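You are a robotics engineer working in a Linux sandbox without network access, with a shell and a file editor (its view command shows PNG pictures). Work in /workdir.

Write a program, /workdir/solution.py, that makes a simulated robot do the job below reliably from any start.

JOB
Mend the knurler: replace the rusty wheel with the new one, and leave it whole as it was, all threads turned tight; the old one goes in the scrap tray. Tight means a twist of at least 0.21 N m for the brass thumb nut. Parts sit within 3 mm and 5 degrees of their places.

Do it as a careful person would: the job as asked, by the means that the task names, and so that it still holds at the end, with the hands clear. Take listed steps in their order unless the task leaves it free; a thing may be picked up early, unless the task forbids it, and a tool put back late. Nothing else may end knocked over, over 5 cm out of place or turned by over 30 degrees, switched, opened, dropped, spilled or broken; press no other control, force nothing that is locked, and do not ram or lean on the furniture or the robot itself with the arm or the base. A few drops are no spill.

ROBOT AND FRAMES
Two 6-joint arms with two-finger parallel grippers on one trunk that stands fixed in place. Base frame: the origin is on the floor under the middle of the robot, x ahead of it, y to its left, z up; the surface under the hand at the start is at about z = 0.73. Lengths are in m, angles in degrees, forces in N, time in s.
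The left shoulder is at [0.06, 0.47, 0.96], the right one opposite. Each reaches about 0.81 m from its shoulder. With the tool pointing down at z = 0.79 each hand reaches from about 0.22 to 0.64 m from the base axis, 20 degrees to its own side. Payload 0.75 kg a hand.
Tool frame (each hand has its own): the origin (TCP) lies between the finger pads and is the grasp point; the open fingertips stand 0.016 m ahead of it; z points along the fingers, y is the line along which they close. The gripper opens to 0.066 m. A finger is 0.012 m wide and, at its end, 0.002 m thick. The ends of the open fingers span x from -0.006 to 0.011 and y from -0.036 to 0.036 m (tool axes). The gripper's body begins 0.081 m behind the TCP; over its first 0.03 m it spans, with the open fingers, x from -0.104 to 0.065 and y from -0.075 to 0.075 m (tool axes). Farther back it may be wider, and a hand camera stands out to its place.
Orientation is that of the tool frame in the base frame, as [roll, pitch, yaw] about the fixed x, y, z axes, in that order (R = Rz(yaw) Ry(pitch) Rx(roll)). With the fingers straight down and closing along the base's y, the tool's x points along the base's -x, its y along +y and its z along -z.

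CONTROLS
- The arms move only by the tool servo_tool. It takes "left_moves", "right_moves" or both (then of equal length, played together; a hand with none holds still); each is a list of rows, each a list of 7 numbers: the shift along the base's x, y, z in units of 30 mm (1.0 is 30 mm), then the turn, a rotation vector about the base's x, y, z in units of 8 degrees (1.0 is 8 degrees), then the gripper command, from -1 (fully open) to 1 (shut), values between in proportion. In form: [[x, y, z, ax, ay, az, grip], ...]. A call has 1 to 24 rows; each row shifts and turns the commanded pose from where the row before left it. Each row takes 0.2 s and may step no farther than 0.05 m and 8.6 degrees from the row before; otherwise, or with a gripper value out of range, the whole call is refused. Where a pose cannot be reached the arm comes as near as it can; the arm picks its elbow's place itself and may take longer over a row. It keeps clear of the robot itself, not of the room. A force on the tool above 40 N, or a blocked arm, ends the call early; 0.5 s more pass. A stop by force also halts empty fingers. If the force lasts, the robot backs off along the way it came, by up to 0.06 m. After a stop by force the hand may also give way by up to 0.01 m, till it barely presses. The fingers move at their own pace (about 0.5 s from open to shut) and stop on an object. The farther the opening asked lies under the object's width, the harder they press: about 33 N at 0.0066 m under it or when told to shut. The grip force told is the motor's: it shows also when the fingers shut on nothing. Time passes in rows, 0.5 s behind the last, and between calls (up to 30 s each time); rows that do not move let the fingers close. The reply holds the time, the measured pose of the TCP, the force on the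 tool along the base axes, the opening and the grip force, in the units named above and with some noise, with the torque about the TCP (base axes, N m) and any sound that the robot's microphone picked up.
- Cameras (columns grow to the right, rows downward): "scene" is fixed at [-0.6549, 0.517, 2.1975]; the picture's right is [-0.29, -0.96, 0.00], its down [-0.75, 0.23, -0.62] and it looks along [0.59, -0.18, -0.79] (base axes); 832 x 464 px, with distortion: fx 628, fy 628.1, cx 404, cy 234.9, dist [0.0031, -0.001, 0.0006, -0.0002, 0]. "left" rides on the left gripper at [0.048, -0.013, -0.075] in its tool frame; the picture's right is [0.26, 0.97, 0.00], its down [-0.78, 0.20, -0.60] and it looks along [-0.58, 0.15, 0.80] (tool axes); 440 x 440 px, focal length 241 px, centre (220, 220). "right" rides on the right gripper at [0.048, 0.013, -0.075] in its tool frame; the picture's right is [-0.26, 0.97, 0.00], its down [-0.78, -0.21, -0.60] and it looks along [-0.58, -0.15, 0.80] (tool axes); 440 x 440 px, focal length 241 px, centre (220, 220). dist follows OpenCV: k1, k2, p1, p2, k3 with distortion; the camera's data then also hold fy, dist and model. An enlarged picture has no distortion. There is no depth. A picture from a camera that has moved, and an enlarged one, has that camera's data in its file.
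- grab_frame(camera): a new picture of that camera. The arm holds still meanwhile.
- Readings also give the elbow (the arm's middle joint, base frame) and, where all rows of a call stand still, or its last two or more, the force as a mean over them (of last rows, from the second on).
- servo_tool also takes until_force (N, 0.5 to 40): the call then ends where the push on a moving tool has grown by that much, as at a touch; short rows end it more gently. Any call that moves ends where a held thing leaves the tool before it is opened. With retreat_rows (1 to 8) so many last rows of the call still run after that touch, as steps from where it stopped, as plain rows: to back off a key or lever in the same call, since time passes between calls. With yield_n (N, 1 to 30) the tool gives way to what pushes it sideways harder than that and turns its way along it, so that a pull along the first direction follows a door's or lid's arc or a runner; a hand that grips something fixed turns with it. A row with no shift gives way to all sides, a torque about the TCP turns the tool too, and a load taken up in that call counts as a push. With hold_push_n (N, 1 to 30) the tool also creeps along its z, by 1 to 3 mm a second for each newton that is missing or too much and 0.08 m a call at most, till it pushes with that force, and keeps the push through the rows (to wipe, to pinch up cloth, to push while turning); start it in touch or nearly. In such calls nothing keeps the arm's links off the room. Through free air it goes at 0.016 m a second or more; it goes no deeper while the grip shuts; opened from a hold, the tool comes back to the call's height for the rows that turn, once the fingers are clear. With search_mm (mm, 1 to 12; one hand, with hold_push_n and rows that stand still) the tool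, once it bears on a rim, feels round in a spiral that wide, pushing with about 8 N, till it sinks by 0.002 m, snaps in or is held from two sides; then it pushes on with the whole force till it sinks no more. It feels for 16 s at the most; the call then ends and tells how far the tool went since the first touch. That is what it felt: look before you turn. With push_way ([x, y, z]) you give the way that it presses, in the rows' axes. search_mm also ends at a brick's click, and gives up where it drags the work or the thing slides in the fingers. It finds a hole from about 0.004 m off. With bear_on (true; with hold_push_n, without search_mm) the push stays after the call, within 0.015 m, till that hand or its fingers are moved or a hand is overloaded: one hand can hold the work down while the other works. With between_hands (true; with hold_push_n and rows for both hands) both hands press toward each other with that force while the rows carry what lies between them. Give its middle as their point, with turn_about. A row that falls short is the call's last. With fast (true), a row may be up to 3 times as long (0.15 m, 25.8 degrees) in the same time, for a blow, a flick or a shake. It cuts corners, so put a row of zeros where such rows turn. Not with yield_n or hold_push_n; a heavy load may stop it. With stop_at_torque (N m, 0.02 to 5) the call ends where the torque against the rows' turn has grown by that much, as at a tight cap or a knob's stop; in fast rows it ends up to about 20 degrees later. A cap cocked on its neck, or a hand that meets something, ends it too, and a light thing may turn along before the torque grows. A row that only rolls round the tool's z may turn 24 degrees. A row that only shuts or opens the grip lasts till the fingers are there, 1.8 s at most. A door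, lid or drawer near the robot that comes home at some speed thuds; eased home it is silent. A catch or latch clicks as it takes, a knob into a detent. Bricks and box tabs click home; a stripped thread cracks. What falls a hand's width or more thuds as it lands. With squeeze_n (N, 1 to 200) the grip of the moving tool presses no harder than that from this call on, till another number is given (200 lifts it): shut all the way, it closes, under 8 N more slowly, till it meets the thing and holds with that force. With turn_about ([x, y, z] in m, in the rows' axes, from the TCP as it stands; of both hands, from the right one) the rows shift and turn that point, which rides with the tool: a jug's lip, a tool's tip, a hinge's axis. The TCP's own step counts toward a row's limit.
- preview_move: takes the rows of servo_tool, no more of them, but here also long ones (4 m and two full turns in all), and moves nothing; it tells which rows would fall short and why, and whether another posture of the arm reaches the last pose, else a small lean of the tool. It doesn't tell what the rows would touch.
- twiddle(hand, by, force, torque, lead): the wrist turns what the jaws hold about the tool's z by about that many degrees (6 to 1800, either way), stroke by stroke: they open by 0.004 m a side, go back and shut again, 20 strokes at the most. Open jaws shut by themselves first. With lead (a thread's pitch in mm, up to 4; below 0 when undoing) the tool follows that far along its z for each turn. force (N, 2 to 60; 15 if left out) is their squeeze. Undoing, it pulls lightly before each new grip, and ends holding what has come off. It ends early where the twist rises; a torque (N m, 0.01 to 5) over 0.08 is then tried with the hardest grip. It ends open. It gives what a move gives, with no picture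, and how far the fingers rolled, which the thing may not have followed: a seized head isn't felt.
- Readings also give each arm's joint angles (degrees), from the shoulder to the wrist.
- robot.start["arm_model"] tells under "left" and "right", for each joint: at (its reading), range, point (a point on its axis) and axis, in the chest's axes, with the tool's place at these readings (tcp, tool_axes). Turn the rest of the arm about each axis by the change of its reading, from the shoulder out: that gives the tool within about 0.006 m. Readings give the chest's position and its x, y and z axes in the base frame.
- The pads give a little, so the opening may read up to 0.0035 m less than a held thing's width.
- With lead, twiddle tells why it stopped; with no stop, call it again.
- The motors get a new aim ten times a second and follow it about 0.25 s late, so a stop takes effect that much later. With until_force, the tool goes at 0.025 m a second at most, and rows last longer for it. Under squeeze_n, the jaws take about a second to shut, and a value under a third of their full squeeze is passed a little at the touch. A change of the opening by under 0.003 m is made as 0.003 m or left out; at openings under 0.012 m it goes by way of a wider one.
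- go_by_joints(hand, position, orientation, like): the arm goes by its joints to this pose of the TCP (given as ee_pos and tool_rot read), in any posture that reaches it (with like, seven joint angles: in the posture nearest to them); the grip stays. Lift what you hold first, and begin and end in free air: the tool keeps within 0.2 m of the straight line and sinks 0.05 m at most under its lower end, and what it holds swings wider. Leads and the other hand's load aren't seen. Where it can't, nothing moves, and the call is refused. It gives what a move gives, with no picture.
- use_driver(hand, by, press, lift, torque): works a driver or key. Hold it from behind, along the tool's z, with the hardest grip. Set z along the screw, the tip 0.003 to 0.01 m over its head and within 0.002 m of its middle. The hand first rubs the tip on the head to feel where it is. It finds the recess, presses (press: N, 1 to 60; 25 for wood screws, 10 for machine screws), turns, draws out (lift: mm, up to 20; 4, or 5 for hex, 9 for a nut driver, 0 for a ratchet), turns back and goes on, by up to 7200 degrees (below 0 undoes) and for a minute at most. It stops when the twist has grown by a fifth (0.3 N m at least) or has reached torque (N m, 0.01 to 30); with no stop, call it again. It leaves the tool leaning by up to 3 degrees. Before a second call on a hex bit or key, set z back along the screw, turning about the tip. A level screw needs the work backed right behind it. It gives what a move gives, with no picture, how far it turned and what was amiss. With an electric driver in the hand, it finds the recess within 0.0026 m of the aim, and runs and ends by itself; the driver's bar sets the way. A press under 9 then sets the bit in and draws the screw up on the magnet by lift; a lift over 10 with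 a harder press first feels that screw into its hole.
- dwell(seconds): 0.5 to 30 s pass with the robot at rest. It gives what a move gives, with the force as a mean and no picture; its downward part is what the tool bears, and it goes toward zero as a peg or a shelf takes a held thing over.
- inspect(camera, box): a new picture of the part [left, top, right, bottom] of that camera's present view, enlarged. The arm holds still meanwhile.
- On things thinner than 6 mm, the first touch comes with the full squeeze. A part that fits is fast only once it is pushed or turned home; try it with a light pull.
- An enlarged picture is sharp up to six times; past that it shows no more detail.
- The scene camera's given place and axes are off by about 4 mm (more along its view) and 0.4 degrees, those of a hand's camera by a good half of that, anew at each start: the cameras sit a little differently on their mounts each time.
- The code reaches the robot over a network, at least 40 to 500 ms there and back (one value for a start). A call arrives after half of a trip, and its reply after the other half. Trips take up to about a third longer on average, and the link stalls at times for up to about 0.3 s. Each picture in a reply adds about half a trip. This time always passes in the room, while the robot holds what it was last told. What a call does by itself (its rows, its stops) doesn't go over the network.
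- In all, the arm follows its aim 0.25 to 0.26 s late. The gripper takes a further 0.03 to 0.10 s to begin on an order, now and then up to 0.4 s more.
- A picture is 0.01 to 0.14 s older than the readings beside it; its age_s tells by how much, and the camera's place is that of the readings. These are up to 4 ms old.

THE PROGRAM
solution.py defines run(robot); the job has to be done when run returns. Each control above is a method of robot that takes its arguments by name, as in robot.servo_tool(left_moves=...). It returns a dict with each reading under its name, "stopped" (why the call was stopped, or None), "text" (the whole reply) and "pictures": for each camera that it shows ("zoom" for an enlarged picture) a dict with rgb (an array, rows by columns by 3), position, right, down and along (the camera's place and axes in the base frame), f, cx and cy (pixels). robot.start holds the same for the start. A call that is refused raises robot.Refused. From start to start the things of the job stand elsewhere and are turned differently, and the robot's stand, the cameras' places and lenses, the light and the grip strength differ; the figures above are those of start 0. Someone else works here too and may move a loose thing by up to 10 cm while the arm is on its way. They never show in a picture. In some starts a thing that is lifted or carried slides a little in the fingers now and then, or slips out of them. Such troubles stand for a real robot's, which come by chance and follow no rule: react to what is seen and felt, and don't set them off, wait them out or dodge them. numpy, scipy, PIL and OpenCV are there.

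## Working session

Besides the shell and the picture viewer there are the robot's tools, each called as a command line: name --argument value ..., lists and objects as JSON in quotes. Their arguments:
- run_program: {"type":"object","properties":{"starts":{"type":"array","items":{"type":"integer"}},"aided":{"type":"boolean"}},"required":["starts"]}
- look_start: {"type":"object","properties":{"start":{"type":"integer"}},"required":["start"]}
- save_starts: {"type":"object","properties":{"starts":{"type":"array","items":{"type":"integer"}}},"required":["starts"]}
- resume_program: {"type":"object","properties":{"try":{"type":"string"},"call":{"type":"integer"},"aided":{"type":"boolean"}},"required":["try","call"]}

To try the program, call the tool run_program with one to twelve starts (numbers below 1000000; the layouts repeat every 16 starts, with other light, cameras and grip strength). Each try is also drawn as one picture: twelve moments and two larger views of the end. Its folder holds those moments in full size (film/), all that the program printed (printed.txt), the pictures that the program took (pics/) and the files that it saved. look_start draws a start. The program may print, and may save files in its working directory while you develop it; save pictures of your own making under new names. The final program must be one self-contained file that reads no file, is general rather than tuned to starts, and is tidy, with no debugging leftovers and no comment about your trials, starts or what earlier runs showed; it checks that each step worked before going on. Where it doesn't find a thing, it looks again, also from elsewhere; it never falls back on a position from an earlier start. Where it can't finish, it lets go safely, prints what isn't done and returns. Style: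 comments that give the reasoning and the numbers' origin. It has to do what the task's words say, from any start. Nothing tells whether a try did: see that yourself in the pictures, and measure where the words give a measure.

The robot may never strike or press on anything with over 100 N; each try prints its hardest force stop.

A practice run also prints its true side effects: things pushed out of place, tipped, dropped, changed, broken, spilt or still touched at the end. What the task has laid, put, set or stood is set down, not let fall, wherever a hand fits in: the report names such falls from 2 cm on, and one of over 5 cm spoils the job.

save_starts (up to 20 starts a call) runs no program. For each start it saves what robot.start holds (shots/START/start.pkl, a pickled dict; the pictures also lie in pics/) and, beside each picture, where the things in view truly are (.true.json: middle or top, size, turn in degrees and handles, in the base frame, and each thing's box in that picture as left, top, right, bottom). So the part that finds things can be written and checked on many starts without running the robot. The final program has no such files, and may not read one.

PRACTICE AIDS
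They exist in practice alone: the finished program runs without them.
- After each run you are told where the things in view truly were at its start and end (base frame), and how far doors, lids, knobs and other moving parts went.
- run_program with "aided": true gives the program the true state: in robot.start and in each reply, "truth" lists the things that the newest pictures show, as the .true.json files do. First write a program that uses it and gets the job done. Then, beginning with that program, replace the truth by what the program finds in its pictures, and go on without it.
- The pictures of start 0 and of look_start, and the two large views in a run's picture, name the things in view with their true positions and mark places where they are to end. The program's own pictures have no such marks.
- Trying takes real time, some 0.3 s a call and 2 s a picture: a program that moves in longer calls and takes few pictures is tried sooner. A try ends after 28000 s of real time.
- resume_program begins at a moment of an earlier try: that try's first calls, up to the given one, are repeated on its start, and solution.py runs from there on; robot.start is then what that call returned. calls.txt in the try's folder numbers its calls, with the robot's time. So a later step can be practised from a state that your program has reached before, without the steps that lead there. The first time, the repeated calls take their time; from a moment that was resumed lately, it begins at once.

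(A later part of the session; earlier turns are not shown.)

```bash
cd /workdir && cat src/p7_job.py
```

```text
# ---------------------------------------------------------------- the job

class Job:
    def __init__(self, robot):
        link = Link(robot)
        self.hands = [Hand(link, side) for side in ("left", "right")]
        self.hand = self.hands[0]
        self.bench = Bench()
        self.planner = Planner(self.bench, self.hands)

    # -- getting about

    def come_up(self, hand, **options):
        if hand.pose[2, 3] < TRAVEL - 8 * MM:
            hand.go(at_travel(hand.pose), **options)
        hand.regain_aim()

    def travel(self, hand, goal, **options):
        """Up, across at a height that clears everything on the table, and down."""
        miss = hand.off(goal)
        if norm(miss[:2]) > 15 * MM or norm(miss[3:]) > 20 * DEG:
            self.come_up(hand)
            if goal[2, 3] < TRAVEL - 8 * MM:
                hand.go(at_travel(goal), **options)
        hand.go(goal, **options)

    def use(self, hand):
        """Only one hand at a time fits over the work."""
        if hand is not self.hand and norm(self.hand.off(self.hand.home)[:3]) > 30 * MM:
            self.travel(self.hand, self.hand.home, pace=45 * MM)
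        self.hand = hand

    # -- looking

    def overview(self, point, yaw, hand=None, away=0.31):
        """A whole picture from high over this point, or None if the hand cannot get there."""
        hand = hand or self.planner.nearest_hand(point)
        pose = self.planner.vantage(hand, point, yaw, away)
        if pose is None:
            return None
        self.use(hand)
        self.travel(hand, pose, pace=45 * MM)
        if not hand.calibrated:
            hand.balance()
            hand.calibrate()
        return hand.look()

    def ahead(self):
        """The yaw that looks across the knurler, away from the robot."""
        return wrapped(yaw_of(self.bench.frame) + np.pi / 2, np.pi)

    def survey(self):
        """Find the knurler, the new wheel, the tray and the bare table."""
        bench = self.bench
        for x, y in ((0.42, 0.1), (0.42, -0.12), (0.34, 0.28), (0.34, -0.28), (0.32, 0.0), (0.54, 0.1), (0.54, -0.1)):
            view = self.overview(np.array([x, y, TABLE]), 0)
            if view and bench.discover(view):
                break
        else:
            raise Trouble("the knurler was not found")
        views = [view]
        ends = [carry(bench.frame, [x, 0, 0]) for x in (-0.11, 0.11)]
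        for end in sorted(ends, key=lambda end: self.planner.nearest_hand(end) is not self.hand):
            view = self.overview(end, self.ahead())
            if view and bench.fix(view, rough=True):
                views.append(view)
                for thing in (bench.new, bench.tray):
                    if thing.place is None:
                        bench.find(view, thing)
        bench.anchor(views)
        for thing in (bench.new, bench.tray):
            if thing.place is None:
                self.search(thing)
            note('found', thing.name, thing.pose[:3, 3] / MM, yaw_of(thing.pose) / DEG)
        for view in views:
            bench.chart(view)

    def search(self, thing, bases=(0.0,)):
        """Seek a thing from several sides, first where it was last."""
        bench = self.bench
        middle = bench.frame[:3, 3] if thing.place is None else np.r_[thing.pose[:2, 3], TABLE]
        carrier = self.hand if any(other.hand for other in bench.things) else None
        shifts = (0, 0), (0.07, 0), (-0.1, 0), (0, 0.14), (0, -0.14), (-0.1, 0.2), (-0.1, -0.2)
        sights = [(carry(level(middle, self.ahead()), [*shift, 0]), self.ahead()) for shift in shifts]
        # What has rolled up to the deck shows best to a camera that looks back.
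        sights += [(np.array([Deck.body.half[0] + 0.06, middle[1] + y, TABLE]), np.pi) for y in (0, 0.2, -0.2)]
        for point, yaw in sights:
            view = self.overview(point, yaw, carrier)
            if view:
                bench.fix(view, rough=True)
                if view.hand.fixed and (thing.place is not None and bench.check(view.hand, thing, thing.pose)
                                        or bench.find(view, thing, bases)):
                    bench.chart(view)
                    return
        raise Trouble(f"{thing.name} was not found")

    def introduce(self, hand):
        """Measure a hand's error from well above the knurler."""
        for away, aside in ((0.22, 0), (0.3, 30 * DEG), (0.3, -30 * DEG)):
            view = self.overview(self.bench.frame[:3, 3], self.ahead() + aside, hand, away)
            if view and self.bench.fix(view, rough=True):
                return
        raise Trouble(f"the {hand.side} hand's camera did not make out the knurler")

    def take_bearings(self, hand, goal, **options):
        """The hand's error changes with its posture, so measure it near the goal: from the spot
        round about where the fingers and their load hide least of the knurler."""
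        bench = self.bench

        def worth(pose):
            load = [(thing.shape, pose @ thing.place) for thing in bench.things if thing.hand]
            edges = visible_edges(hand.would_see(pose), bench.knurler(), bench.frame, load)
            seen = sum(np.sqrt(edge.weight * len(points)) for edge, points, _, _ in edges)
            return seen - norm(gap(pose, goal)[:2]) / (8 * MM) - 100 * (hand.to_spare(pose) < 4 * MM)

        shifts = [pose_of([x * MM, y * MM, 0]) for x in (-35, 0, 35) for y in (-35, 0, 35)]
        pose = max((at_travel(goal @ shift) for shift in shifts), key=worth)
        self.use(hand)
        for _ in range(2):
            self.travel(hand, pose, **options)
            view = hand.look(bench.corners())
            if bench.fix(view) or bench.fix(view, rough=True):
                return
            self.introduce(hand)
        raise Trouble("the knurler could not be made out from near")

    # -- taking and laying

    def holds(self, hand, thing):
        """The pads give, so the opening may read 3.5 mm less than the thing is wide."""
        return -3.5 * MM < hand.width - thing.shape.width < 2.5 * MM

    def on_pegs(self, thing):
        return thing.seat is not None and norm(gap(thing.pose, self.bench.seat_of(thing))[:2]) < 4 * MM

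    def pick(self, thing, leg):
        hand, shape, take = leg.hand, thing.shape, leg.take
        opening = shape.width + OPENING
        if self.on_pegs(thing):
            self.take_bearings(hand, take @ inverse(leg.grasp), width=opening)
        else:
            self.use(hand)
            # Someone may be moving it just now, so it has to be seen twice in the same place.
            for _ in range(4):
                self.travel(hand, raised(take @ inverse(leg.grasp), shape.height + 20 * MM), width=opening)
                expected = thing.pose
                if not self.bench.check(hand, thing, expected) or thing.shape is not shape:
                    raise Setback(f"{thing.name} no longer lies as it did")
                # It is taken about its middle as if it lay level, which keeps the fingertips off the table.
                half, moved = UP * shape.height / 2, gap(thing.pose, expected)
                take = level(carry(thing.pose, half) - half, yaw_of(take) + moved[5] * (not shape.body.round))
                if norm(moved[:2]) < 12 * MM:
                    break
        goal = take @ inverse(leg.grasp)
        self.travel(hand, raised(goal, 7 * MM))
        hand.settle(goal, leg.grasp[:3, 3], 1.2 * MM, min(0.65 * shape.low, 2.5 * MM), (5 if shape.body.round else 1) * DEG)
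        hand.set_width(0)
        if not self.holds(hand, thing):
            note('grip', thing.name, hand.side, hand.width)
            raise Setback(f"the fingers missed {thing.name}")
        thing.held(hand, squared(inverse(hand.pose) @ thing.pose, leg.grasp))
        note('grip', thing.name, hand.side, hand.width, mmdeg(gap(thing.place, leg.grasp)), hand.reading('grasp_force'))
        hand.go(at_travel(hand.pose), pace=10 * MM)
        note('lifted', hand.width, mmdeg(hand.off(at_travel(goal))), hand.reading('wrist_force'))
        if not self.holds(hand, thing):
            raise Setback(f"{thing.name} did not come along")
        if norm(gap(thing.place, leg.grasp)[3:]) > 8 * DEG:
            raise Setback(f"{thing.name} sits askew in the fingers")

    def press(self, thing, force, depth=0.0, **options):
        thing.hand.press(force, depth, **options)
        if not self.holds(thing.hand, thing):
            raise Setback(f"{thing.name} has left the fingers")

    def let_go(self, thing, pose):
        hand = self.hand
        thing.rests(pose)
        hand.set_width(thing.shape.width + OPENING)
        self.come_up(hand, pace=15 * MM)

    def set_down(self, thing, place):
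        """Away from the knurler a hand may be 8 mm off in height, so the thing is lowered by touch."""
        hand = thing.hand
        self.bench.check_held(thing)
        goal = place @ inverse(thing.place)
        if hand.to_spare(goal) < 1 * MM:
            raise Setback(f"the place for {thing.name} is out of reach")
        self.travel(hand, raised(goal, 14 * MM))
        self.press(thing, 4, 24 * MM)
        miss = gap(thing.pose, place)
        note('down', thing.name, mmdeg(miss))
        if miss[2] > 12 * MM:
            raise Setback(f"something is under {thing.name}")
        self.let_go(thing, nudged(place, miss * [1, 1, 0, 0, 0, 1]))

    def park(self, thing, place):
        hand, bench = thing.hand, self.bench
        self.travel(hand, at_travel(place @ inverse(thing.place)))
        bench.chart(hand.look())
        if self.planner.room_at(thing, place[None, :3, 3], yaw_of(place))[0] < 6 * MM:
            raise Setback("the spot is no longer free")
        self.set_down(thing, place)

    def scrap(self, thing, place):
        hand, tray = thing.hand, self.bench.tray
        self.travel(hand, at_travel(place @ inverse(thing.place)))
        expected = tray.pose
        if not self.bench.check(hand, tray, expected):
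            self.search(tray)
        if norm(gap(tray.pose, expected)[:2]) > 15 * MM:
            raise Setback("the tray has been moved")
        self.set_down(thing, nudged(place, gap(tray.pose, expected) * [1, 1, 0, 0, 0, 1]))

    def line_up(self, thing, place):
        """Bring the part over its pegs and lower it 4 mm past their tops."""
        hand, shape = thing.hand, thing.shape
        entry = raised(place, shape.entry - thing.seat[2])
        self.take_bearings(hand, entry @ inverse(thing.place))
        self.bench.check_held(thing)
        goal, point = entry @ inverse(thing.place), thing.place[:3, 3]
        self.travel(hand, raised(goal, 12 * MM))
        # If enough of the knurler shows from here, this is the better measure. The arm may sway as a
        # picture is taken, so one that moves the part by much is checked by another.
        for _ in range(3):
            before = thing.pose
            self.bench.fix(hand.look(self.bench.corners()))
            note('close', mmdeg(gap(thing.pose, before)))
            if norm(gap(thing.pose, before)[:2]) < 1.5 * MM:
                break
        # The last step may stray by more than the 1.5 mm that the holes' chamfers take up.
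        for _ in range(4):
            hand.settle(raised(goal, 3 * MM), point, 0.6 * MM, 1.5 * MM, (5 if shape.body.round else 0.4) * DEG, 8)
            note('lined', 'T', mmdeg(gap(thing.pose, entry)))
            if norm(gap(thing.pose, entry)[:2]) > 3 * MM:
                raise Setback(f"{thing.name} could not be lined up")
            hand.creep(raised(goal, -4 * MM), point)
            miss = gap(thing.pose, entry)
            note('peck', mmdeg(miss), hand.reading('wrist_force'))
            if norm(miss[:2]) < 1.5 * MM or miss[2] < -2 * MM:
                break

    def mount(self, thing, place):
        """Slip a wheel or the bridge over its pegs. Where it lands on them or sticks half way, the
        hand feels round for the holes."""
        self.line_up(thing, place)
        self.press(thing, 12, gap(thing.pose, place)[2])
        for searches in range(4):
            miss = gap(thing.pose, place)
            note('sink', mmdeg(miss))
            if norm(miss[:2]) > 7 * MM or miss[2] > 3 * MM and searches == 3:
                raise Setback(f"{thing.name} did not go down its pegs")
            if miss[2] <= 3 * MM:
                break
            self.press(thing, 12, search_mm=5)
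        self.let_go(thing, place)
        self.confirm(thing)

    def confirm(self, thing):
        """See that the part sits in its place, well within the 3 mm and 5 degrees that are allowed."""
        bench, hand = self.bench, self.hand
        seat = bench.seat_of(thing)
        for yaw, away in ((yaw_of(hand.pose) + np.pi, 0.08), (self.ahead(), 0.14)):
            view = self.overview(seat[:3, 3] + UP * thing.shape.height, yaw, hand, away)
            if (view and bench.fix(view) and bench.check(hand, thing, seat, spread(1, 3, 2, 2))
                    and norm(gap(thing.pose, seat)[:3]) < 2.5 * MM and tilt_of(thing.pose) < 4 * DEG):
                return thing.rests(seat, seated=True)
        raise Setback(f"{thing.name} does not sit in its place")

    def bring(self, thing, places, lay, steepest=24 * DEG):
        """Take the thing to one of the places and lay it there. Where no one hand reaches both ends
        without leaning more than this, it is first put where both hands reach."""
        planner, moved = self.planner, False
        for _ in range(5):
            leg = planner.leg(thing, places, steepest) or (planner.leg(thing, places) if moved else None)
            halfway = None if leg else planner.stopover(thing, places)
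            leg = halfway or leg or planner.leg(thing, places)
            if leg is None:
                break
            note('leg', thing.name, leg.hand.side, leg.cost, 'lean', tilt_of(leg.grasp @ pointing((0, 0, 0), 0)) / DEG, not halfway, 'take', None if leg.take is None else yaw_of(leg.take) / DEG, 'put', carry(inverse(self.bench.frame), leg.put[:3, 3]) / MM, yaw_of(leg.put) / DEG)
            if not leg.hand.fixed:
                self.introduce(leg.hand)
                continue
            if thing.hand is None:
                self.pick(thing, leg)
            if not halfway:
                return lay(thing, leg.put)
            self.park(thing, leg.put)
            moved = True
        raise Trouble(f"there is no way to move {thing.name}")

    def spots_for(self, thing):
        return self.planner.spots(thing, [thing.hand or self.planner.nearest_hand(thing.pose[:3, 3])])

    def set_aside(self, thing):
        self.bring(thing, self.spots_for(thing), self.park, np.inf)

    def throw_out(self, thing):
        """If it has slipped into the tray, too near a wall for the fingers, it may stay there."""
        places = [raised(self.bench.tray.pose, Tray.floor)]
        inside = distance(Tray.body, carry(inverse(self.bench.tray.pose) @ thing.pose, UP * thing.shape.height / 2)) < 0
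        if thing.hand or not inside or self.planner.leg(thing, places):
            self.bring(thing, places, self.scrap)

    def put_in(self, thing):
        """A thing that is still held from a failed attempt may have shifted, so it is taken afresh. At
        a lean of over 9 degrees it would hide most of the knurler from the camera."""
        if thing.hand:
            self.set_aside(thing)
        self.bring(thing, [self.bench.seat_of(thing)], self.mount, 9 * DEG)

    def lay_flat(self, bridge):
        """A bridge on its edge has most likely rolled a quarter turn off the knurler. It is stood on a
        free spot and pushed back over with shut fingers; it topples once its top has gone 10 mm."""
        back = np.sign(carry(inverse(bridge.pose), self.bench.frame[:3, 3])[1])

        def topple(bridge, place):
            hand, grasp = bridge.hand, bridge.place
            self.park(bridge, place)
            before, behind, flat = (bridge.pose @ pose_of([0, back * y * MM, 0]) for y in (-26, 12, 21))
            self.travel(hand, before @ inverse(grasp), width=0)
            hand.go(behind @ inverse(grasp), pace=5 * MM)
            bridge.shape = bridge.forms[0]
            bridge.rests(flat)
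            self.come_up(hand)

        spots = self.spots_for(bridge)
        roomy = [spot for spot in spots if self.planner.room_at(bridge, spot[None, :3, 3], yaw_of(spot)) > 32 * MM]
        self.bring(bridge, roomy or spots, topple, np.inf)

    # -- the thumb nuts

    def go_to_stud(self, nut, height):
        """Go round the nut, which is this high over its seat. Gives the hand, its pose for the seated
        nut in the middle of a stroke, and half a stroke."""
        hand = self.planner.nearest_hand(nut.pose[:3, 3])
        if not hand.fixed:
            self.introduce(hand)
        hand, middle, lean = self.planner.at_stud(nut)
        self.take_bearings(hand, middle, width=nut.shape.width + OPENING)
        self.travel(hand, raised(middle, height + 3 * MM))
        nut.rests(raised(self.bench.seat_of(nut), height))
        return hand, middle, half_stroke(lean)

    def grip_nut(self, nut, hand, middle, start):
        """Open, roll the wrist to start, and shut round the nut again."""
        hand.roll(start - hand.rolled, width=nut.shape.width + OPENING)
        hand.settle(turned(middle, -start), (0, 0, 0), 1.5 * MM, 2.3 * MM, np.pi)
        note('regrip', mmdeg(hand.off(turned(middle, -start))))
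        hand.set_width(0)
        if not self.holds(hand, nut):
            raise Setback("the fingers missed a thumb nut")

    def unscrew(self, nut):
        """Turn till a light pull finds the nut free. It is tried after each stroke that may have ended
        the thread, since a free nut could fall off its stud if the fingers opened for another."""
        seat = self.bench.seat_of(nut)
        fast_till = THREAD - PITCH / 4 if nut.seated else 0
        risen = np.clip(gap(nut.pose, seat)[2], 0, THREAD)
        hand, middle, half = self.go_to_stud(nut, risen)
        while risen < 2.5 * THREAD:
            nut.rests(raised(seat, min(risen, THREAD)))
            self.grip_nut(nut, hand, raised(middle, min(risen, THREAD)), -half)
            grasp = squared(inverse(hand.pose) @ nut.pose, grasp_of(nut.shape, 0))
            hand.roll(2 * half)
            note('stroke', hand.width, hand.rolled / DEG)
            risen += PITCH * half / np.pi
            if risen > fast_till and hand.gives() and self.holds(hand, nut):
                return nut.held(hand, grasp)
        raise Trouble("a thumb nut does not come off")

    def hand_over(self, nut, _place):
        """Pass an upturned nut to the other hand, fingertips to fingertips, which turns it over."""
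        giver, upright = nut.hand, nut.forms[0]
        taker, = (hand for hand in self.hands if hand is not giver)
        grasp = pose_of([PAD_OFF, 0, 0]) @ grasp_of(upright, 0)
        self.travel(giver, giver.home)
        taker.set_width(nut.shape.width + 2 * OPENING)
        try:
            taker.go_by_joints(taker.meeting @ pose_of([0, 0, -0.11]))
            giver.go_by_joints(giver.meeting @ grasp_of(nut.shape, 0) @ inverse(nut.place))
            # Neither hand's error is known in this posture, and both add up to some centimetres. So the
            # taker goes by what it sees of the nut: it stops less and less short, and seeks less widely.
            seen = pose_of(carry(nut.pose, UP * upright.height), (taker.pose @ grasp)[:3, :3])
            for short, wide in [(50, 70), (20, 30)] + [(0, 14)] * 5:
                found = self.bench.in_tool(taker, OfferedNut(), inverse(taker.pose) @ seen, spread(wide, wide, 0.5, 0.5), wide * MM)
                note('meet', short, found.share, found.count, mmdeg(gap(found.pose, inverse(taker.pose) @ seen)), 'miss', mmdeg(gap(found.pose, grasp)), 'sig', mmdeg(found.sigma))
                if found.share < 0.3 or not self.holds(giver, nut):
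                    raise Setback("the hands did not find each other")
                if abs(gap(found.pose, grasp)[:3]).max() < 2.5 * MM:
                    break
                seen = taker.pose @ found.pose
                taker.go(seen @ inverse(grasp) @ pose_of([0, 0, -short * MM]), pace=8 * MM)
            taker.set_width(0)
            note('passed', taker.width, giver.width)
            if not self.holds(taker, nut):
                taker.set_width(nut.shape.width + 2 * OPENING)
                raise Setback("the other hand missed a thumb nut")
            nut.shape, self.hand = upright, taker
            nut.held(taker, found.pose)
            giver.set_width(nut.shape.width + OPENING)
        finally:
            for hand in (giver, taker):
                hand.go(hand.pose @ pose_of([0, 0, -50 * MM]), pace=10 * MM)
            for hand in (giver, taker):
                hand.go_by_joints(hand.home)

    def turn_over(self, nut):
        for hand in self.hands:
            if not hand.fixed:
                self.introduce(hand)
        spots = self.planner.spots(nut, self.hands)
        self.bring(nut, spots, self.hand_over, 9 * DEG)
        self.bring(nut, spots, self.park)

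    def start_nut(self, nut, place):
        """Press the nut lightly on its stud and turn it, and see that a light pull finds it fast."""
        hand = nut.hand
        self.line_up(nut, place)
        hand.roll(max(-half_stroke(tilt_of(hand.pose @ pointing((0, 0, 0), 0))), -STROKE - hand.rolled))
        note('started', mmdeg(gap(nut.pose, place)), hand.reading('wrist_force'))
        if hand.gives():
            raise Setback("a thumb nut did not catch its thread")
        self.let_go(nut, raised(self.bench.seat_of(nut), THREAD))

    def tighten(self, nut):
        """Run the nut down till the twist rises or the thread is used up, then pull it tight."""
        hand, middle, half = self.go_to_stud(nut, THREAD)
        left = THREAD / PITCH
        while left > -3:
            left -= half / np.pi
            self.grip_nut(nut, hand, raised(middle, max(left * PITCH, 0)), half)
            # A stop takes 0.25 s, so the last turn and a half go slowly.
            met = hand.roll(-2 * half, turning=(22 if left > 1.5 else 8) * DEG, stop_at_torque=0.12)
            note('stroke', met, left, hand.width, hand.rolled / DEG)
            if (met or left < -0.5) and self.wring(nut, hand, middle):
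                return self.let_go(nut, self.bench.seat_of(nut))
        raise Setback("a thumb nut does not get tight")

    def wring(self, nut, hand, middle):
        """Tells whether a slow turn meets a twist well over what is asked. The stop counts from the
        call's start, so a new grip first unloads the wrist. The twist grows by 0.018 N m a degree;
        fingers of usual strength slip at 0.4 N m, and for weaker ones there is a second, lower aim."""
        note('met', hand.rolled / DEG)
        for torque in (TIGHT + 0.09, TIGHT + 0.02):
            self.grip_nut(nut, hand, middle, 18 * DEG)
            if hand.roll(-34 * DEG, turning=1.5 * DEG, stop_at_torque=torque):
                note('wrung', torque, hand.rolled / DEG - 18)
                return True
        return False

    # -- the whole job

    def persist(self, step, thing):
        """Do a step; after a setback, sort things out and begin it anew."""
        for attempt in range(8):
            try:
                if attempt:
                    self.recover(thing)
                return step(thing)
            except Setback as setback:
                print(f"Trying again: {setback}")
                note('SETBACK', setback)
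        raise Trouble(f"too much went wrong with {thing.name}")

    def recover(self, thing):
        """Come up, and if the thing is not in the hand, find where and how it lies."""
        hand = self.hand
        if thing.hand is None or not self.holds(hand, thing):
            thing.rests(thing.pose)
            hand.set_width(thing.shape.width + OPENING)
        self.come_up(hand)
        if thing.hand is None:
            self.search(thing, (0.0, 14 * MM, thing.seat[2]))
        if isinstance(thing.shape, BridgeOnEdge):
            self.lay_flat(thing)

    def take_off(self, nut):
        if nut.hand is None and self.on_pegs(nut):
            self.unscrew(nut)
        self.set_aside(nut)

    def screw_on(self, nut):
        """A nut that is found on its stud after a setback may sit askew, so it comes off first."""
        if nut.hand is None and self.on_pegs(nut):
            self.unscrew(nut)
        if nut.hand:
            self.set_aside(nut)
        if nut.shape is not nut.forms[0]:
            self.turn_over(nut)
        self.bring(nut, [self.bench.seat_of(nut)], self.start_nut, 9 * DEG)
        self.tighten(nut)
        self.confirm(nut)

    def prepare(self):
        bench = self.bench
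        for hand in self.hands:
            hand.go_by_joints(hand.home)
        self.survey()
        self.planner.berth = next(iter(self.spots_for(bench.bridge)), None)
        bench.nuts.sort(key=lambda nut: self.planner.nearest_hand(nut.pose[:3, 3]) is not self.hand)

    def mend(self):
        """Work through the steps; self.to_do keeps those that are left."""
        bench = self.bench
        self.to_do = [
            ("find the parts", self.prepare),
            ("take off the first thumb nut", lambda: self.persist(self.take_off, bench.nuts[0])),
            ("take off the second thumb nut", lambda: self.persist(self.take_off, bench.nuts[1])),
            ("lift off the bridge", lambda: self.persist(self.set_aside, bench.bridge)),
            ("lay the rusty wheel in the tray", lambda: self.persist(self.throw_out, bench.old)),
            ("put in the new wheel", lambda: self.persist(self.put_in, bench.new)),
            ("put back the bridge", lambda: self.persist(self.put_in, bench.bridge)),
            ("screw on the first thumb nut", lambda: self.persist(self.screw_on, bench.nuts[0])),
            ("screw on the second thumb nut", lambda: self.persist(self.screw_on, bench.nuts[1])),
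        ]
        while self.to_do:
            self.to_do[0][1]()
            del self.to_do[0]

    def withdraw(self):
        """Lay down whatever is held, and take the hand away."""
        hand = self.hand
        for thing in self.bench.things:
            if thing.hand is not None and self.holds(hand, thing):
                try:
                    self.set_aside(thing)
                except (Setback, Trouble):
                    with suppress(Setback):
                        hand.rise(TABLE - thing.pose[2, 3] - 3 * MM, pace=6 * MM, until_force=12)
        hand.set_width(hand.width + OPENING)
        self.travel(hand, hand.home)


def run(robot):
    job = Job(robot)
    try:
        job.mend()
    except Exception as trouble:  # Whatever it is, the hands still have to let go safely.
        note('GAVE UP', trouble, _tb.format_exc())
        print(f"Stopped: {trouble}. Not done: {', '.join(name for name, _ in job.to_do)}.")
    with suppress(Setback, robot.Refused):
        job.withdraw()
```

```bash
cd /workdir && cat src/p0_doc.py src/p5_bench.py src/p6_plan.py
```

```text
"""Mend the knurler: take off its two thumb nuts and the bridge, lay the rusty wheel in the scrap
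tray, put the new wheel on the axle, put the bridge back and turn the nuts tight.

The hands are read some millimetres and degrees off, more than the parts' holes allow. So before each
fine step a hand's camera fits the edges of the fixed knurler, which gives that hand's error there.
Each step is checked by sight or touch, and begun anew if a part has slipped or has been moved.
"""


# ---------------------------------------------------------------- what is where

# The part of the table that the hands can reach, in cells.
CELL = 2 * MM
GRID = np.stack(np.meshgrid(np.arange(0.1, 0.8, CELL), np.arange(-0.6, 0.6, CELL), TABLE, indexing="ij"), -1)[:, :, 0]
# A part that leans by more than this stands on its edge, or topples.
STEEPEST = 44 * DEG


def cells_of(points):
    index = np.clip(np.round((points - GRID[0, 0])[..., :2] / CELL), 0, np.array(GRID.shape[:2]) - 1).astype(int)
    return index[..., 0], index[..., 1]


def depth_in(region):
    """How deep each cell lies inside the region."""
    return cv2.distanceTransform(region.astype(np.uint8), cv2.DIST_L2, 5) * CELL


def likely_places(view, shape, base):
    """Level poses, base over the table, where a patch of the shape's colour and outline shows."""
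    pixels = view.pixels(GRID + UP * (base + shape.height))
    suits = (shape.looks(against_wood(view, pixels)) * view.shows(pixels)).astype(np.float32)
    span = np.arange(-45, 46) * CELL
    patch = np.stack(np.meshgrid(span, span, shape.height / 2, indexing="ij"), -1)[:, :, 0]
    yaws, scores = [0.0] if shape.body.round else np.arange(-90, 90, 6) * DEG, []
    for yaw in yaws:
        outside = distance(shape.body, patch @ turn(UP * yaw))
        face, border = outside < -2 * MM, abs(outside - 6 * MM) < 3 * MM
        scores.append(cv2.filter2D(suits, -1, face / face.sum() - border / border.sum()))
    scores, best = np.max(scores, 0), np.argmax(scores, 0)
    for _ in range(3):
        cell = np.unravel_index(scores.argmax(), scores.shape)
        if scores[cell] < 0.3:
            return
        yield level(GRID[cell] + UP * base, yaws[best[cell]])
        scores[norm(GRID - GRID[cell], axis=-1) < 2 * shape.body.half[0]] = 0


class Bench:
    """The knurler, the things round it and the bare table between them."""

    def __init__(self):
        self.nuts = [Thing("a thumb nut", [Nut(), UpturnedNut()], (x, 0, NUT_SEAT)) for x in STUDS]
        self.bridge = Thing("the bridge", [Bridge(), BridgeOnEdge()], UP * BRIDGE_SEAT)
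        self.old = Thing("the rusty wheel", [RustyWheel()], UP * WHEEL_SEAT)
        self.new = Thing("the new wheel", [Wheel()], UP * WHEEL_SEAT)
        self.tray = Thing("the scrap tray", [Tray()])
        self.things = [*self.nuts, self.bridge, self.old, self.new, self.tray]
        self.frame = None
        # Per cell: 1 bare wood, -1 something else, 0 not seen.
        self.ground = np.zeros(GRID.shape[:2], np.int8)
        self.bare = self.clutter = np.zeros(GRID.shape[:2])

    def seat_of(self, thing):
        return self.frame @ pose_of(thing.seat)

    def knurler(self, but=None):
        return Knurler((thing.shape, thing.seat) for thing in self.things if thing.seated and thing is not but)

    def loose(self, but=None):
        return [(thing.shape, thing.pose) for thing in self.things
                if thing.place is not None and not thing.seated and thing is not but]

    def all_but(self, thing=None):
        return [(self.knurler(thing), self.frame), (Deck(), np.eye(4)), *self.loose(thing)]

    def corners(self):
        return carry(self.frame, rim_of(box(0.1, 0.045, 0, 0.08)))

    # -- the knurler as the yardstick

    def discover(self, view):
        """Find the knurler by its bridge. The leaflet shows it too, but those edges do not fit."""
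        for place in likely_places(view, self.bridge.shape, BRIDGE_SEAT):
            self.frame = raised(place, -BRIDGE_SEAT)
            for thing in (*self.nuts, self.bridge, self.old):
                thing.rests(self.seat_of(thing), seated=True)
            if self.fix(view, rough=True):
                self.anchor([view])
                return True
        return False

    def fix(self, view, rough=False):
        """The knurler is fixed and level, so where it seems to be tells the hand's error. Puts the
        view and its hand right, and tells whether that worked. A rough fix allows for the 2 to 6
        degrees by which a hand is off before its first one."""
        shape, blockers = self.knurler(), self.loose()
        tool = (view.pose @ inverse(view.hand.camera))[:3, 3]
        if rough:
            starts = [slide(view, shape, turned(self.frame, yaw * DEG), 45 * MM, blockers) for yaw in (-6, 0, 6)]
            doubt, reach = spread(20, 8, 4, 6), 7 * MM
        else:
            starts = [self.frame, slide(view, shape, self.frame, 15 * MM, blockers)]
            doubt, reach = spread(4, 1.5, 0.5, 0.5), 4 * MM
        found = max((fit([view], shape, self.frame, doubt, start, tool, blockers, reach) for start in starts),
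                    key=lambda found: found.count)
        good = found.share > 0.33 and found.count > 50 and found.sigma[:3].max() < 3 * MM
        if good:
            view.pose = self.frame @ inverse(found.pose) @ view.pose
            view.hand.learn(view)
        note('fix', view.hand.side, rough, good, found.share, found.count, 'err', mmdeg(view.hand.error), 'sig', mmdeg(found.sigma))
        return good

    def anchor(self, views):
        """Shift and turn the knurler's frame so that the hands' errors in these views are least."""
        true = [view.pose @ inverse(view.hand.camera) for view in views]
        read = [view.read for view in views]
        here, there = (np.array([complex(*pose[:2, 3]) for pose in poses]) for poses in (true, read))
        yaws = np.array([gap(*pair)[5] for pair in zip(read, true)])
        # Readings are off by about 3 mm and 3 degrees: that weighs the places against the yaws.
        yaw = np.angle((there - there.mean()) @ np.conj(here - here.mean()) / (3 * MM) ** 2
                       + np.exp(1j * yaws).sum() / (3 * DEG) ** 2)
        shift = there.mean() - here.mean() * np.exp(1j * yaw)
        change = level([shift.real, shift.imag, 0], yaw)
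        self.frame = change @ self.frame
        for thing in self.things:
            if thing.place is not None:
                thing.place = change @ thing.place
        for view in views:
            view.pose = change @ view.pose
            view.hand.learn(view)
        note('anchor', self.frame[:2, 3] / MM, yaw_of(self.frame) / DEG, [mmdeg(view.hand.error) for view in views])

    # -- the things

    def twins_of(self, thing):
        """The outlines of the things that could be mistaken for it, with room for a hand's error."""
        return [carry(other.pose, rim_of(widened(other.shape.body, 6 * MM))) for other in self.things
                if other is not thing and other.place is not None and other.shape.body is thing.shape.body]

    def close_up(self, hand, shape, pose, margin):
        return hand.look(carry(pose, rim_of(widened(shape.body, margin))))

    def check(self, hand, thing, guess, doubt=spread(8, 4, 0.7, 6)):
        """Look closely whether the thing lies about at the guess, and if so note just where and how."""
        view = self.close_up(hand, thing.shape, guess, 15 * MM).without(self.twins_of(thing))
        top, blockers = carry(guess, UP * thing.shape.height), self.all_but(thing)

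        def best(starts, sigma):
            fits = [(fit([view], shape, start, sigma, slide(view, shape, start, 15 * MM, blockers), top, blockers, 3 * MM), shape)
                    for shape in thing.forms for start in starts]
            return max(fits, key=lambda pair: pair[0].share - pair[1].sure - (tilt_of(pair[0].pose) > STEEPEST))

        found, shape = best([guess], doubt)
        # The leaflet shows the parts, too. So amid clutter one has to fit as it does in plain view, and lie level.
        doubtful = thing is not self.tray and self.clutter[cells_of(top)] > 15 * MM
        # Elsewhere a part that has fallen may lean on something, if that fits clearly better.
        if found.share < 0.75 and thing is not self.tray and thing.place is not None and not doubtful:
            changes = [np.r_[deeper * MM * unit(top - view.pose[:3, 3]), 0, 0, 0] for deeper in (-20, 0, 20, 40)]
            changes += [np.r_[0, 0, 0, turn(UP * way * DEG) @ [STEEPEST / 2, 0, 0]] for way in range(0, 360, 60)]
            tipped, form = best([nudged(guess, change, top) for change in changes], spread(8, 8, 15, 10))
            if tipped.share > max(form.sure + 0.15, found.share + 0.2) and tilt_of(tipped.pose) < STEEPEST:
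                found, shape = tipped, form
        note('check', thing.name, type(shape).__name__, found.share, found.count, mmdeg(gap(found.pose, guess)), 'sig', mmdeg(found.sigma))
        good = found.share > max(shape.sure, 0.7 * doubtful) and found.count > 30
        if good:
            thing.shape = shape
            thing.rests(found.pose)
        return good

    def find(self, view, thing, bases=(0.0,)):
        """Seek the thing in the view that a hand has just taken, lying at one of these heights."""
        outlines = {shape.height: shape for shape in reversed(thing.forms)}.values()
        for base, shape in product(bases, outlines):
            for place in likely_places(view.without(self.twins_of(thing)), shape, base):
                # Of a long thing's two like ends, keep the one that was nearer.
                about = thing.place is not None and abs(gap(place, thing.pose)[5]) > np.pi / 2
                if self.check(view.hand, thing, turned(place, np.pi * about)):
                    return True
        return False

    def in_tool(self, hand, shape, guess, doubt, margin):
        """Fit a shape that lies before the fingers, in the tool's frame: the hand's error has no part in that."""
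        view = self.close_up(hand, shape, hand.pose @ guess, margin).placed(hand.camera)
        return fit([view], shape, guess, doubt, slide(view, shape, guess, margin), carry(guess, UP * 12 * MM),
                   reach=min(margin / 3, 4 * MM))

    def check_held(self, thing):
        """Measure how the thing lies in the fingers: it can slide along the pads and swivel between them."""
        doubt = np.r_[np.array([3, 0.4, 2]) * MM, np.array([0.5, 3, 0.5]) * DEG]
        found = self.in_tool(thing.hand, thing.shape, thing.place, doubt, 6 * MM)
        note('held', thing.name, found.share, found.count, mmdeg(gap(found.pose, thing.place)), 'sig', mmdeg(found.sigma), 'at', found.pose[:3, 3] / MM)
        if found.share > 0.3:
            thing.held(thing.hand, found.pose)

    # -- the room between them

    def chart(self, view):
        """Note which cells the view shows as bare wood."""
        solids = [(solid, self.frame) for solid in self.knurler().solids]
        solids += [(shape.body, pose) for shape, pose in self.loose()]
        view = view.without(carry(pose, rim_of(solid._replace(half=solid.half + 3 * MM))) for solid, pose in solids)
        pixels = view.pixels(GRID)
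        seen = against_wood(view, pixels)
        # Shade may darken the wood a good deal; cardboard has its colour but is lighter.
        wood = (abs(seen.red) < 0.1) & (abs(seen.blue) < 0.11) & (seen.light > -1) & (seen.light < 0.45)
        wood = cv2.medianBlur(wood.astype(np.uint8), 5)
        shown = view.shows(pixels) & (norm(GRID - view.pose[:3, 3], axis=-1) < 0.6)
        self.ground[shown] = np.where(wood, 1, -1)[shown]
        self.bare = depth_in(self.ground == 1)
        # An unseen cell is taken to be like the nearest seen one.
        cluttered = depth_in(self.ground != -1) < depth_in(self.ground != 1)
        self.clutter = depth_in(cluttered) - depth_in(~cluttered)

    def gaps(self, points, but=None):
        """For each known solid, how near each set of points comes to it."""
        return np.min([distance(solid, carry(inverse(pose), points)) for shape, pose in self.all_but(but)
                       for solid in shape.solids], -1)

    def gap_to_clutter(self, points):
        """Whatever else stands there is taken to rise from its foot as the leaflet does, at 54 degrees."""
        return ((points[..., 2] - TABLE) * np.cos(54 * DEG) - self.clutter[cells_of(points)] * np.sin(54 * DEG)).min(-1)


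# ---------------------------------------------------------------- which hand, and how

# The tool's height between places: what it holds then passes 20 mm over the thumb nuts.
TRAVEL = TABLE + 0.12
# The tool leans outward where it could not reach upright; past 40 degrees its camera would touch the table.
LEANS = np.array([0, 3, 6, 9, 12, 16, 20, 24, 30, 35, 40]) * DEG
# The fingers open 7 mm a side round a part.
OPENING = 14 * MM
# The wrist rolls 170 degrees either way.
STROKE = 160 * DEG

# The thing's pose in the tool, and its poses (turned as is handiest) where it is taken and put.
Leg = namedtuple("Leg", "cost hand grasp take put")


def grasp_of(shape, lean):
    """The shape's pose in the tool's frame. The pads' last 12 mm hold it."""
    height = shape.low + 6 * MM * np.cos(lean) + 4 * MM * np.sin(lean)
    return inverse(pointing([shape.aside, 0, height], 0, lean) @ pose_of([-shape.pad, 0, 6 * MM - FINGERTIP]))


def squared(actual, grasp):
    """A thing's pose in the tool once the fingers have shut on it: they centre it and square it to themselves."""
    across, axis = grasp[:3, 1], unit(actual[:3, 2] * [1, 0, 1])
    return pose_of(actual[:3, 3] * [1, 0, 1], np.column_stack([np.cross(across, axis), across, axis]))


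def half_stroke(lean):
    """A leaning wrist rolls askew to the nut, which the pads take up only over a short stroke."""
    return STROKE if lean < 4.5 * DEG else 60 * DEG


def at_travel(pose):
    return raised(pose, TRAVEL - pose[2, 3])


def least_spare(hand, pose):
    return min(hand.to_spare(pose), hand.to_spare(at_travel(pose)))


class Planner:
    def __init__(self, bench, hands):
        self.bench, self.hands = bench, hands
        # The spot that is kept free for the bridge, which needs the most room.
        self.berth = None

    def stances(self, thing, place, grasp, hands):
        """The thing's poses at this place that are all the same to it, and what each costs each hand."""
        yaws = np.arange(0, 360, 15) * DEG if thing.shape.body.round else [yaw_of(place)]
        poses = [level(place[:3, 3], yaw) for yaw in yaws]
        tools = [pose @ inverse(grasp) for pose in poses]
        outline = Gripper(thing.shape.width + OPENING).outline()
        points = np.array([carry(tool, outline) for tool in tools])
        gaps = self.bench.gaps(points, thing)
        # 12 mm of room is ample. Known solids rule a stance out; guessed clutter only counts against it.
        tight = np.clip(12 * MM - np.vstack([gaps, self.bench.gap_to_clutter(points)]), 0, 30 * MM)
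        cramped = ((tight / (4 * MM)) ** 2).sum(0) + np.where(gaps.min(0) < -1 * MM, np.inf, 0)
        # A thing that leans is best taken by the two sides that are equally high.
        askew = np.array([abs(tool[:3, 1] @ place[:3, 2]) for tool in tools]) / (5 * DEG)
        costs = []
        for hand in hands:
            spare = np.array([least_spare(hand, tool) for tool in tools])
            roll = np.array([abs(wrapped(yaw_of(tool) + np.pi - hand.outward(tool[:3, 3]))) for tool in tools])
            # Once the thing is held there is no better choice left, so less reach in hand will do.
            able = (spare > (8 if thing.hand is None else 3) * MM) & (roll < 160 * DEG)
            # The nearer the arm is to straight, the less finely it moves.
            stretched = np.exp(-spare / (40 * MM)) + 3 * np.exp(-spare / (12 * MM))
            costs.append(np.where(able, cramped + askew + stretched + 0.3 * roll, np.inf))
        return poses, costs

    def leg(self, thing, places, steepest=np.inf):
        """The best way for one hand, leaning no more than this, to take the thing to one of the places, or None."""
        shape, best = thing.shape, Leg(np.inf, None, None, None, None)
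        if thing.hand is not None:
            hands, grasps = [thing.hand], [(0.0, thing.place)]
        else:
            ends = [0.0] if shape.body.round else [0.0, np.pi]
            hands = self.hands
            grasps = [(lean, turned(grasp_of(shape, lean), end)) for lean in LEANS[LEANS <= steepest] for end in ends]
        for lean, grasp in grasps:
            takes, taking = self.stances(thing, thing.pose, grasp, hands) if thing.hand is None else ([None], [[0.0]])
            for place in places:
                puts, putting = self.stances(thing, place, grasp, hands)
                for hand, take, put in zip(hands, taking, putting):
                    cost = lean / (4 * DEG) + min(take) + min(put)
                    if cost < best.cost:
                        best = Leg(cost, hand, grasp, takes[np.argmin(take)], puts[np.argmin(put)])
            if best.cost < lean / (4 * DEG):
                break
        return best if best.hand is not None else None

    def room_at(self, thing, middles, yaw):
        """How much bare table there is round the thing if it lies at each of these points."""
        feet = np.vstack([rim_of(thing.shape.body)[:16], np.zeros(3)]) @ turn(UP * yaw).T + middles[:, None]
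        room = np.minimum(self.bench.bare[cells_of(feet)].min(1), self.bench.gaps(feet, thing).min(0))
        if self.berth is not None and thing is not self.bench.bridge:
            room = np.minimum(room, distance(Bridge.body, carry(inverse(self.berth), feet)).min(1))
        return room

    def spots(self, thing, hands):
        """A few places on the bare table: roomy, near the thing's seat, and within reach of all these hands."""
        bench = self.bench
        middles = GRID[::5, ::5][bench.bare[::5, ::5] > 20 * MM]
        worth = -0.1 * norm((middles - bench.seat_of(thing)[:3, 3])[:, :2], axis=1)
        # Within 100 mm of the deck the gripper's body would be in the way.
        worth -= np.maximum(100 * MM - distance(Deck.body, middles), 0)
        for hand in hands:
            worth -= np.maximum(20 * MM - hand.to_spare(pointing(UP * (TRAVEL - TABLE), 0), middles), 0)
        yaws = [0.0] if thing.shape.body.round else yaw_of(bench.frame) + np.arange(-90, 91, 30) * DEG
        rooms = np.array([self.room_at(thing, middles, yaw) for yaw in yaws]).reshape(len(yaws), -1)
        worth = np.where(rooms > 12 * MM, worth + np.minimum(rooms, 35 * MM), -np.inf)
        places = []
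        while len(places) < 6 and np.isfinite(worth).any():
            way, spot = np.unravel_index(worth.argmax(), worth.shape)
            places.append(level(middles[spot], yaws[way]))
            worth[:, norm(middles - middles[spot], axis=1) < 25 * MM] = -np.inf
        return places

    def stopover(self, thing, places):
        """The first of the best two legs to one of the places by way of a spot on the table, or None."""
        legs, parked = [], copy.copy(thing)
        for spot in self.spots(thing, self.hands):
            parked.rests(spot)
            first, second = self.leg(thing, [spot]), self.leg(parked, places)
            if first and second:
                legs.append(first._replace(cost=first.cost + second.cost))
        return min(legs, key=lambda leg: leg.cost, default=None)

    def nearest_hand(self, point):
        return max(self.hands, key=lambda hand: hand.to_spare(pointing(point, 0)))

    def at_stud(self, nut):
        """The hand, and its pose in the middle of a stroke, for turning this nut on its seat."""
        seat = self.bench.seat_of(nut)[:3, 3]
        hand = self.nearest_hand(seat)
        for lean in LEANS:
            pose = level(seat, hand.outward(seat)) @ inverse(grasp_of(nut.shape, lean))
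            if least_spare(hand, pose) > (8 if lean else 15) * MM:
                return hand, pose, lean
        raise Trouble("a thumb nut is out of reach")

    def vantage(self, hand, point, yaw, away):
        """A pose from which the point shows clear of the fingers, 15 degrees ahead of the camera."""
        back = pose_of([np.tan(15 * DEG) * (away + 75 * MM) - 48 * MM, 0, -away])
        poses = [pointing(point, yaw, lean * DEG) @ back for lean in range(0, 16, 5)]
        poses += [pointing(point, hand.outward(point), lean * DEG) @ back for lean in range(10, 46, 5)]
        return next((pose for pose in poses if hand.to_spare(pose) > 20 * MM), None)
```

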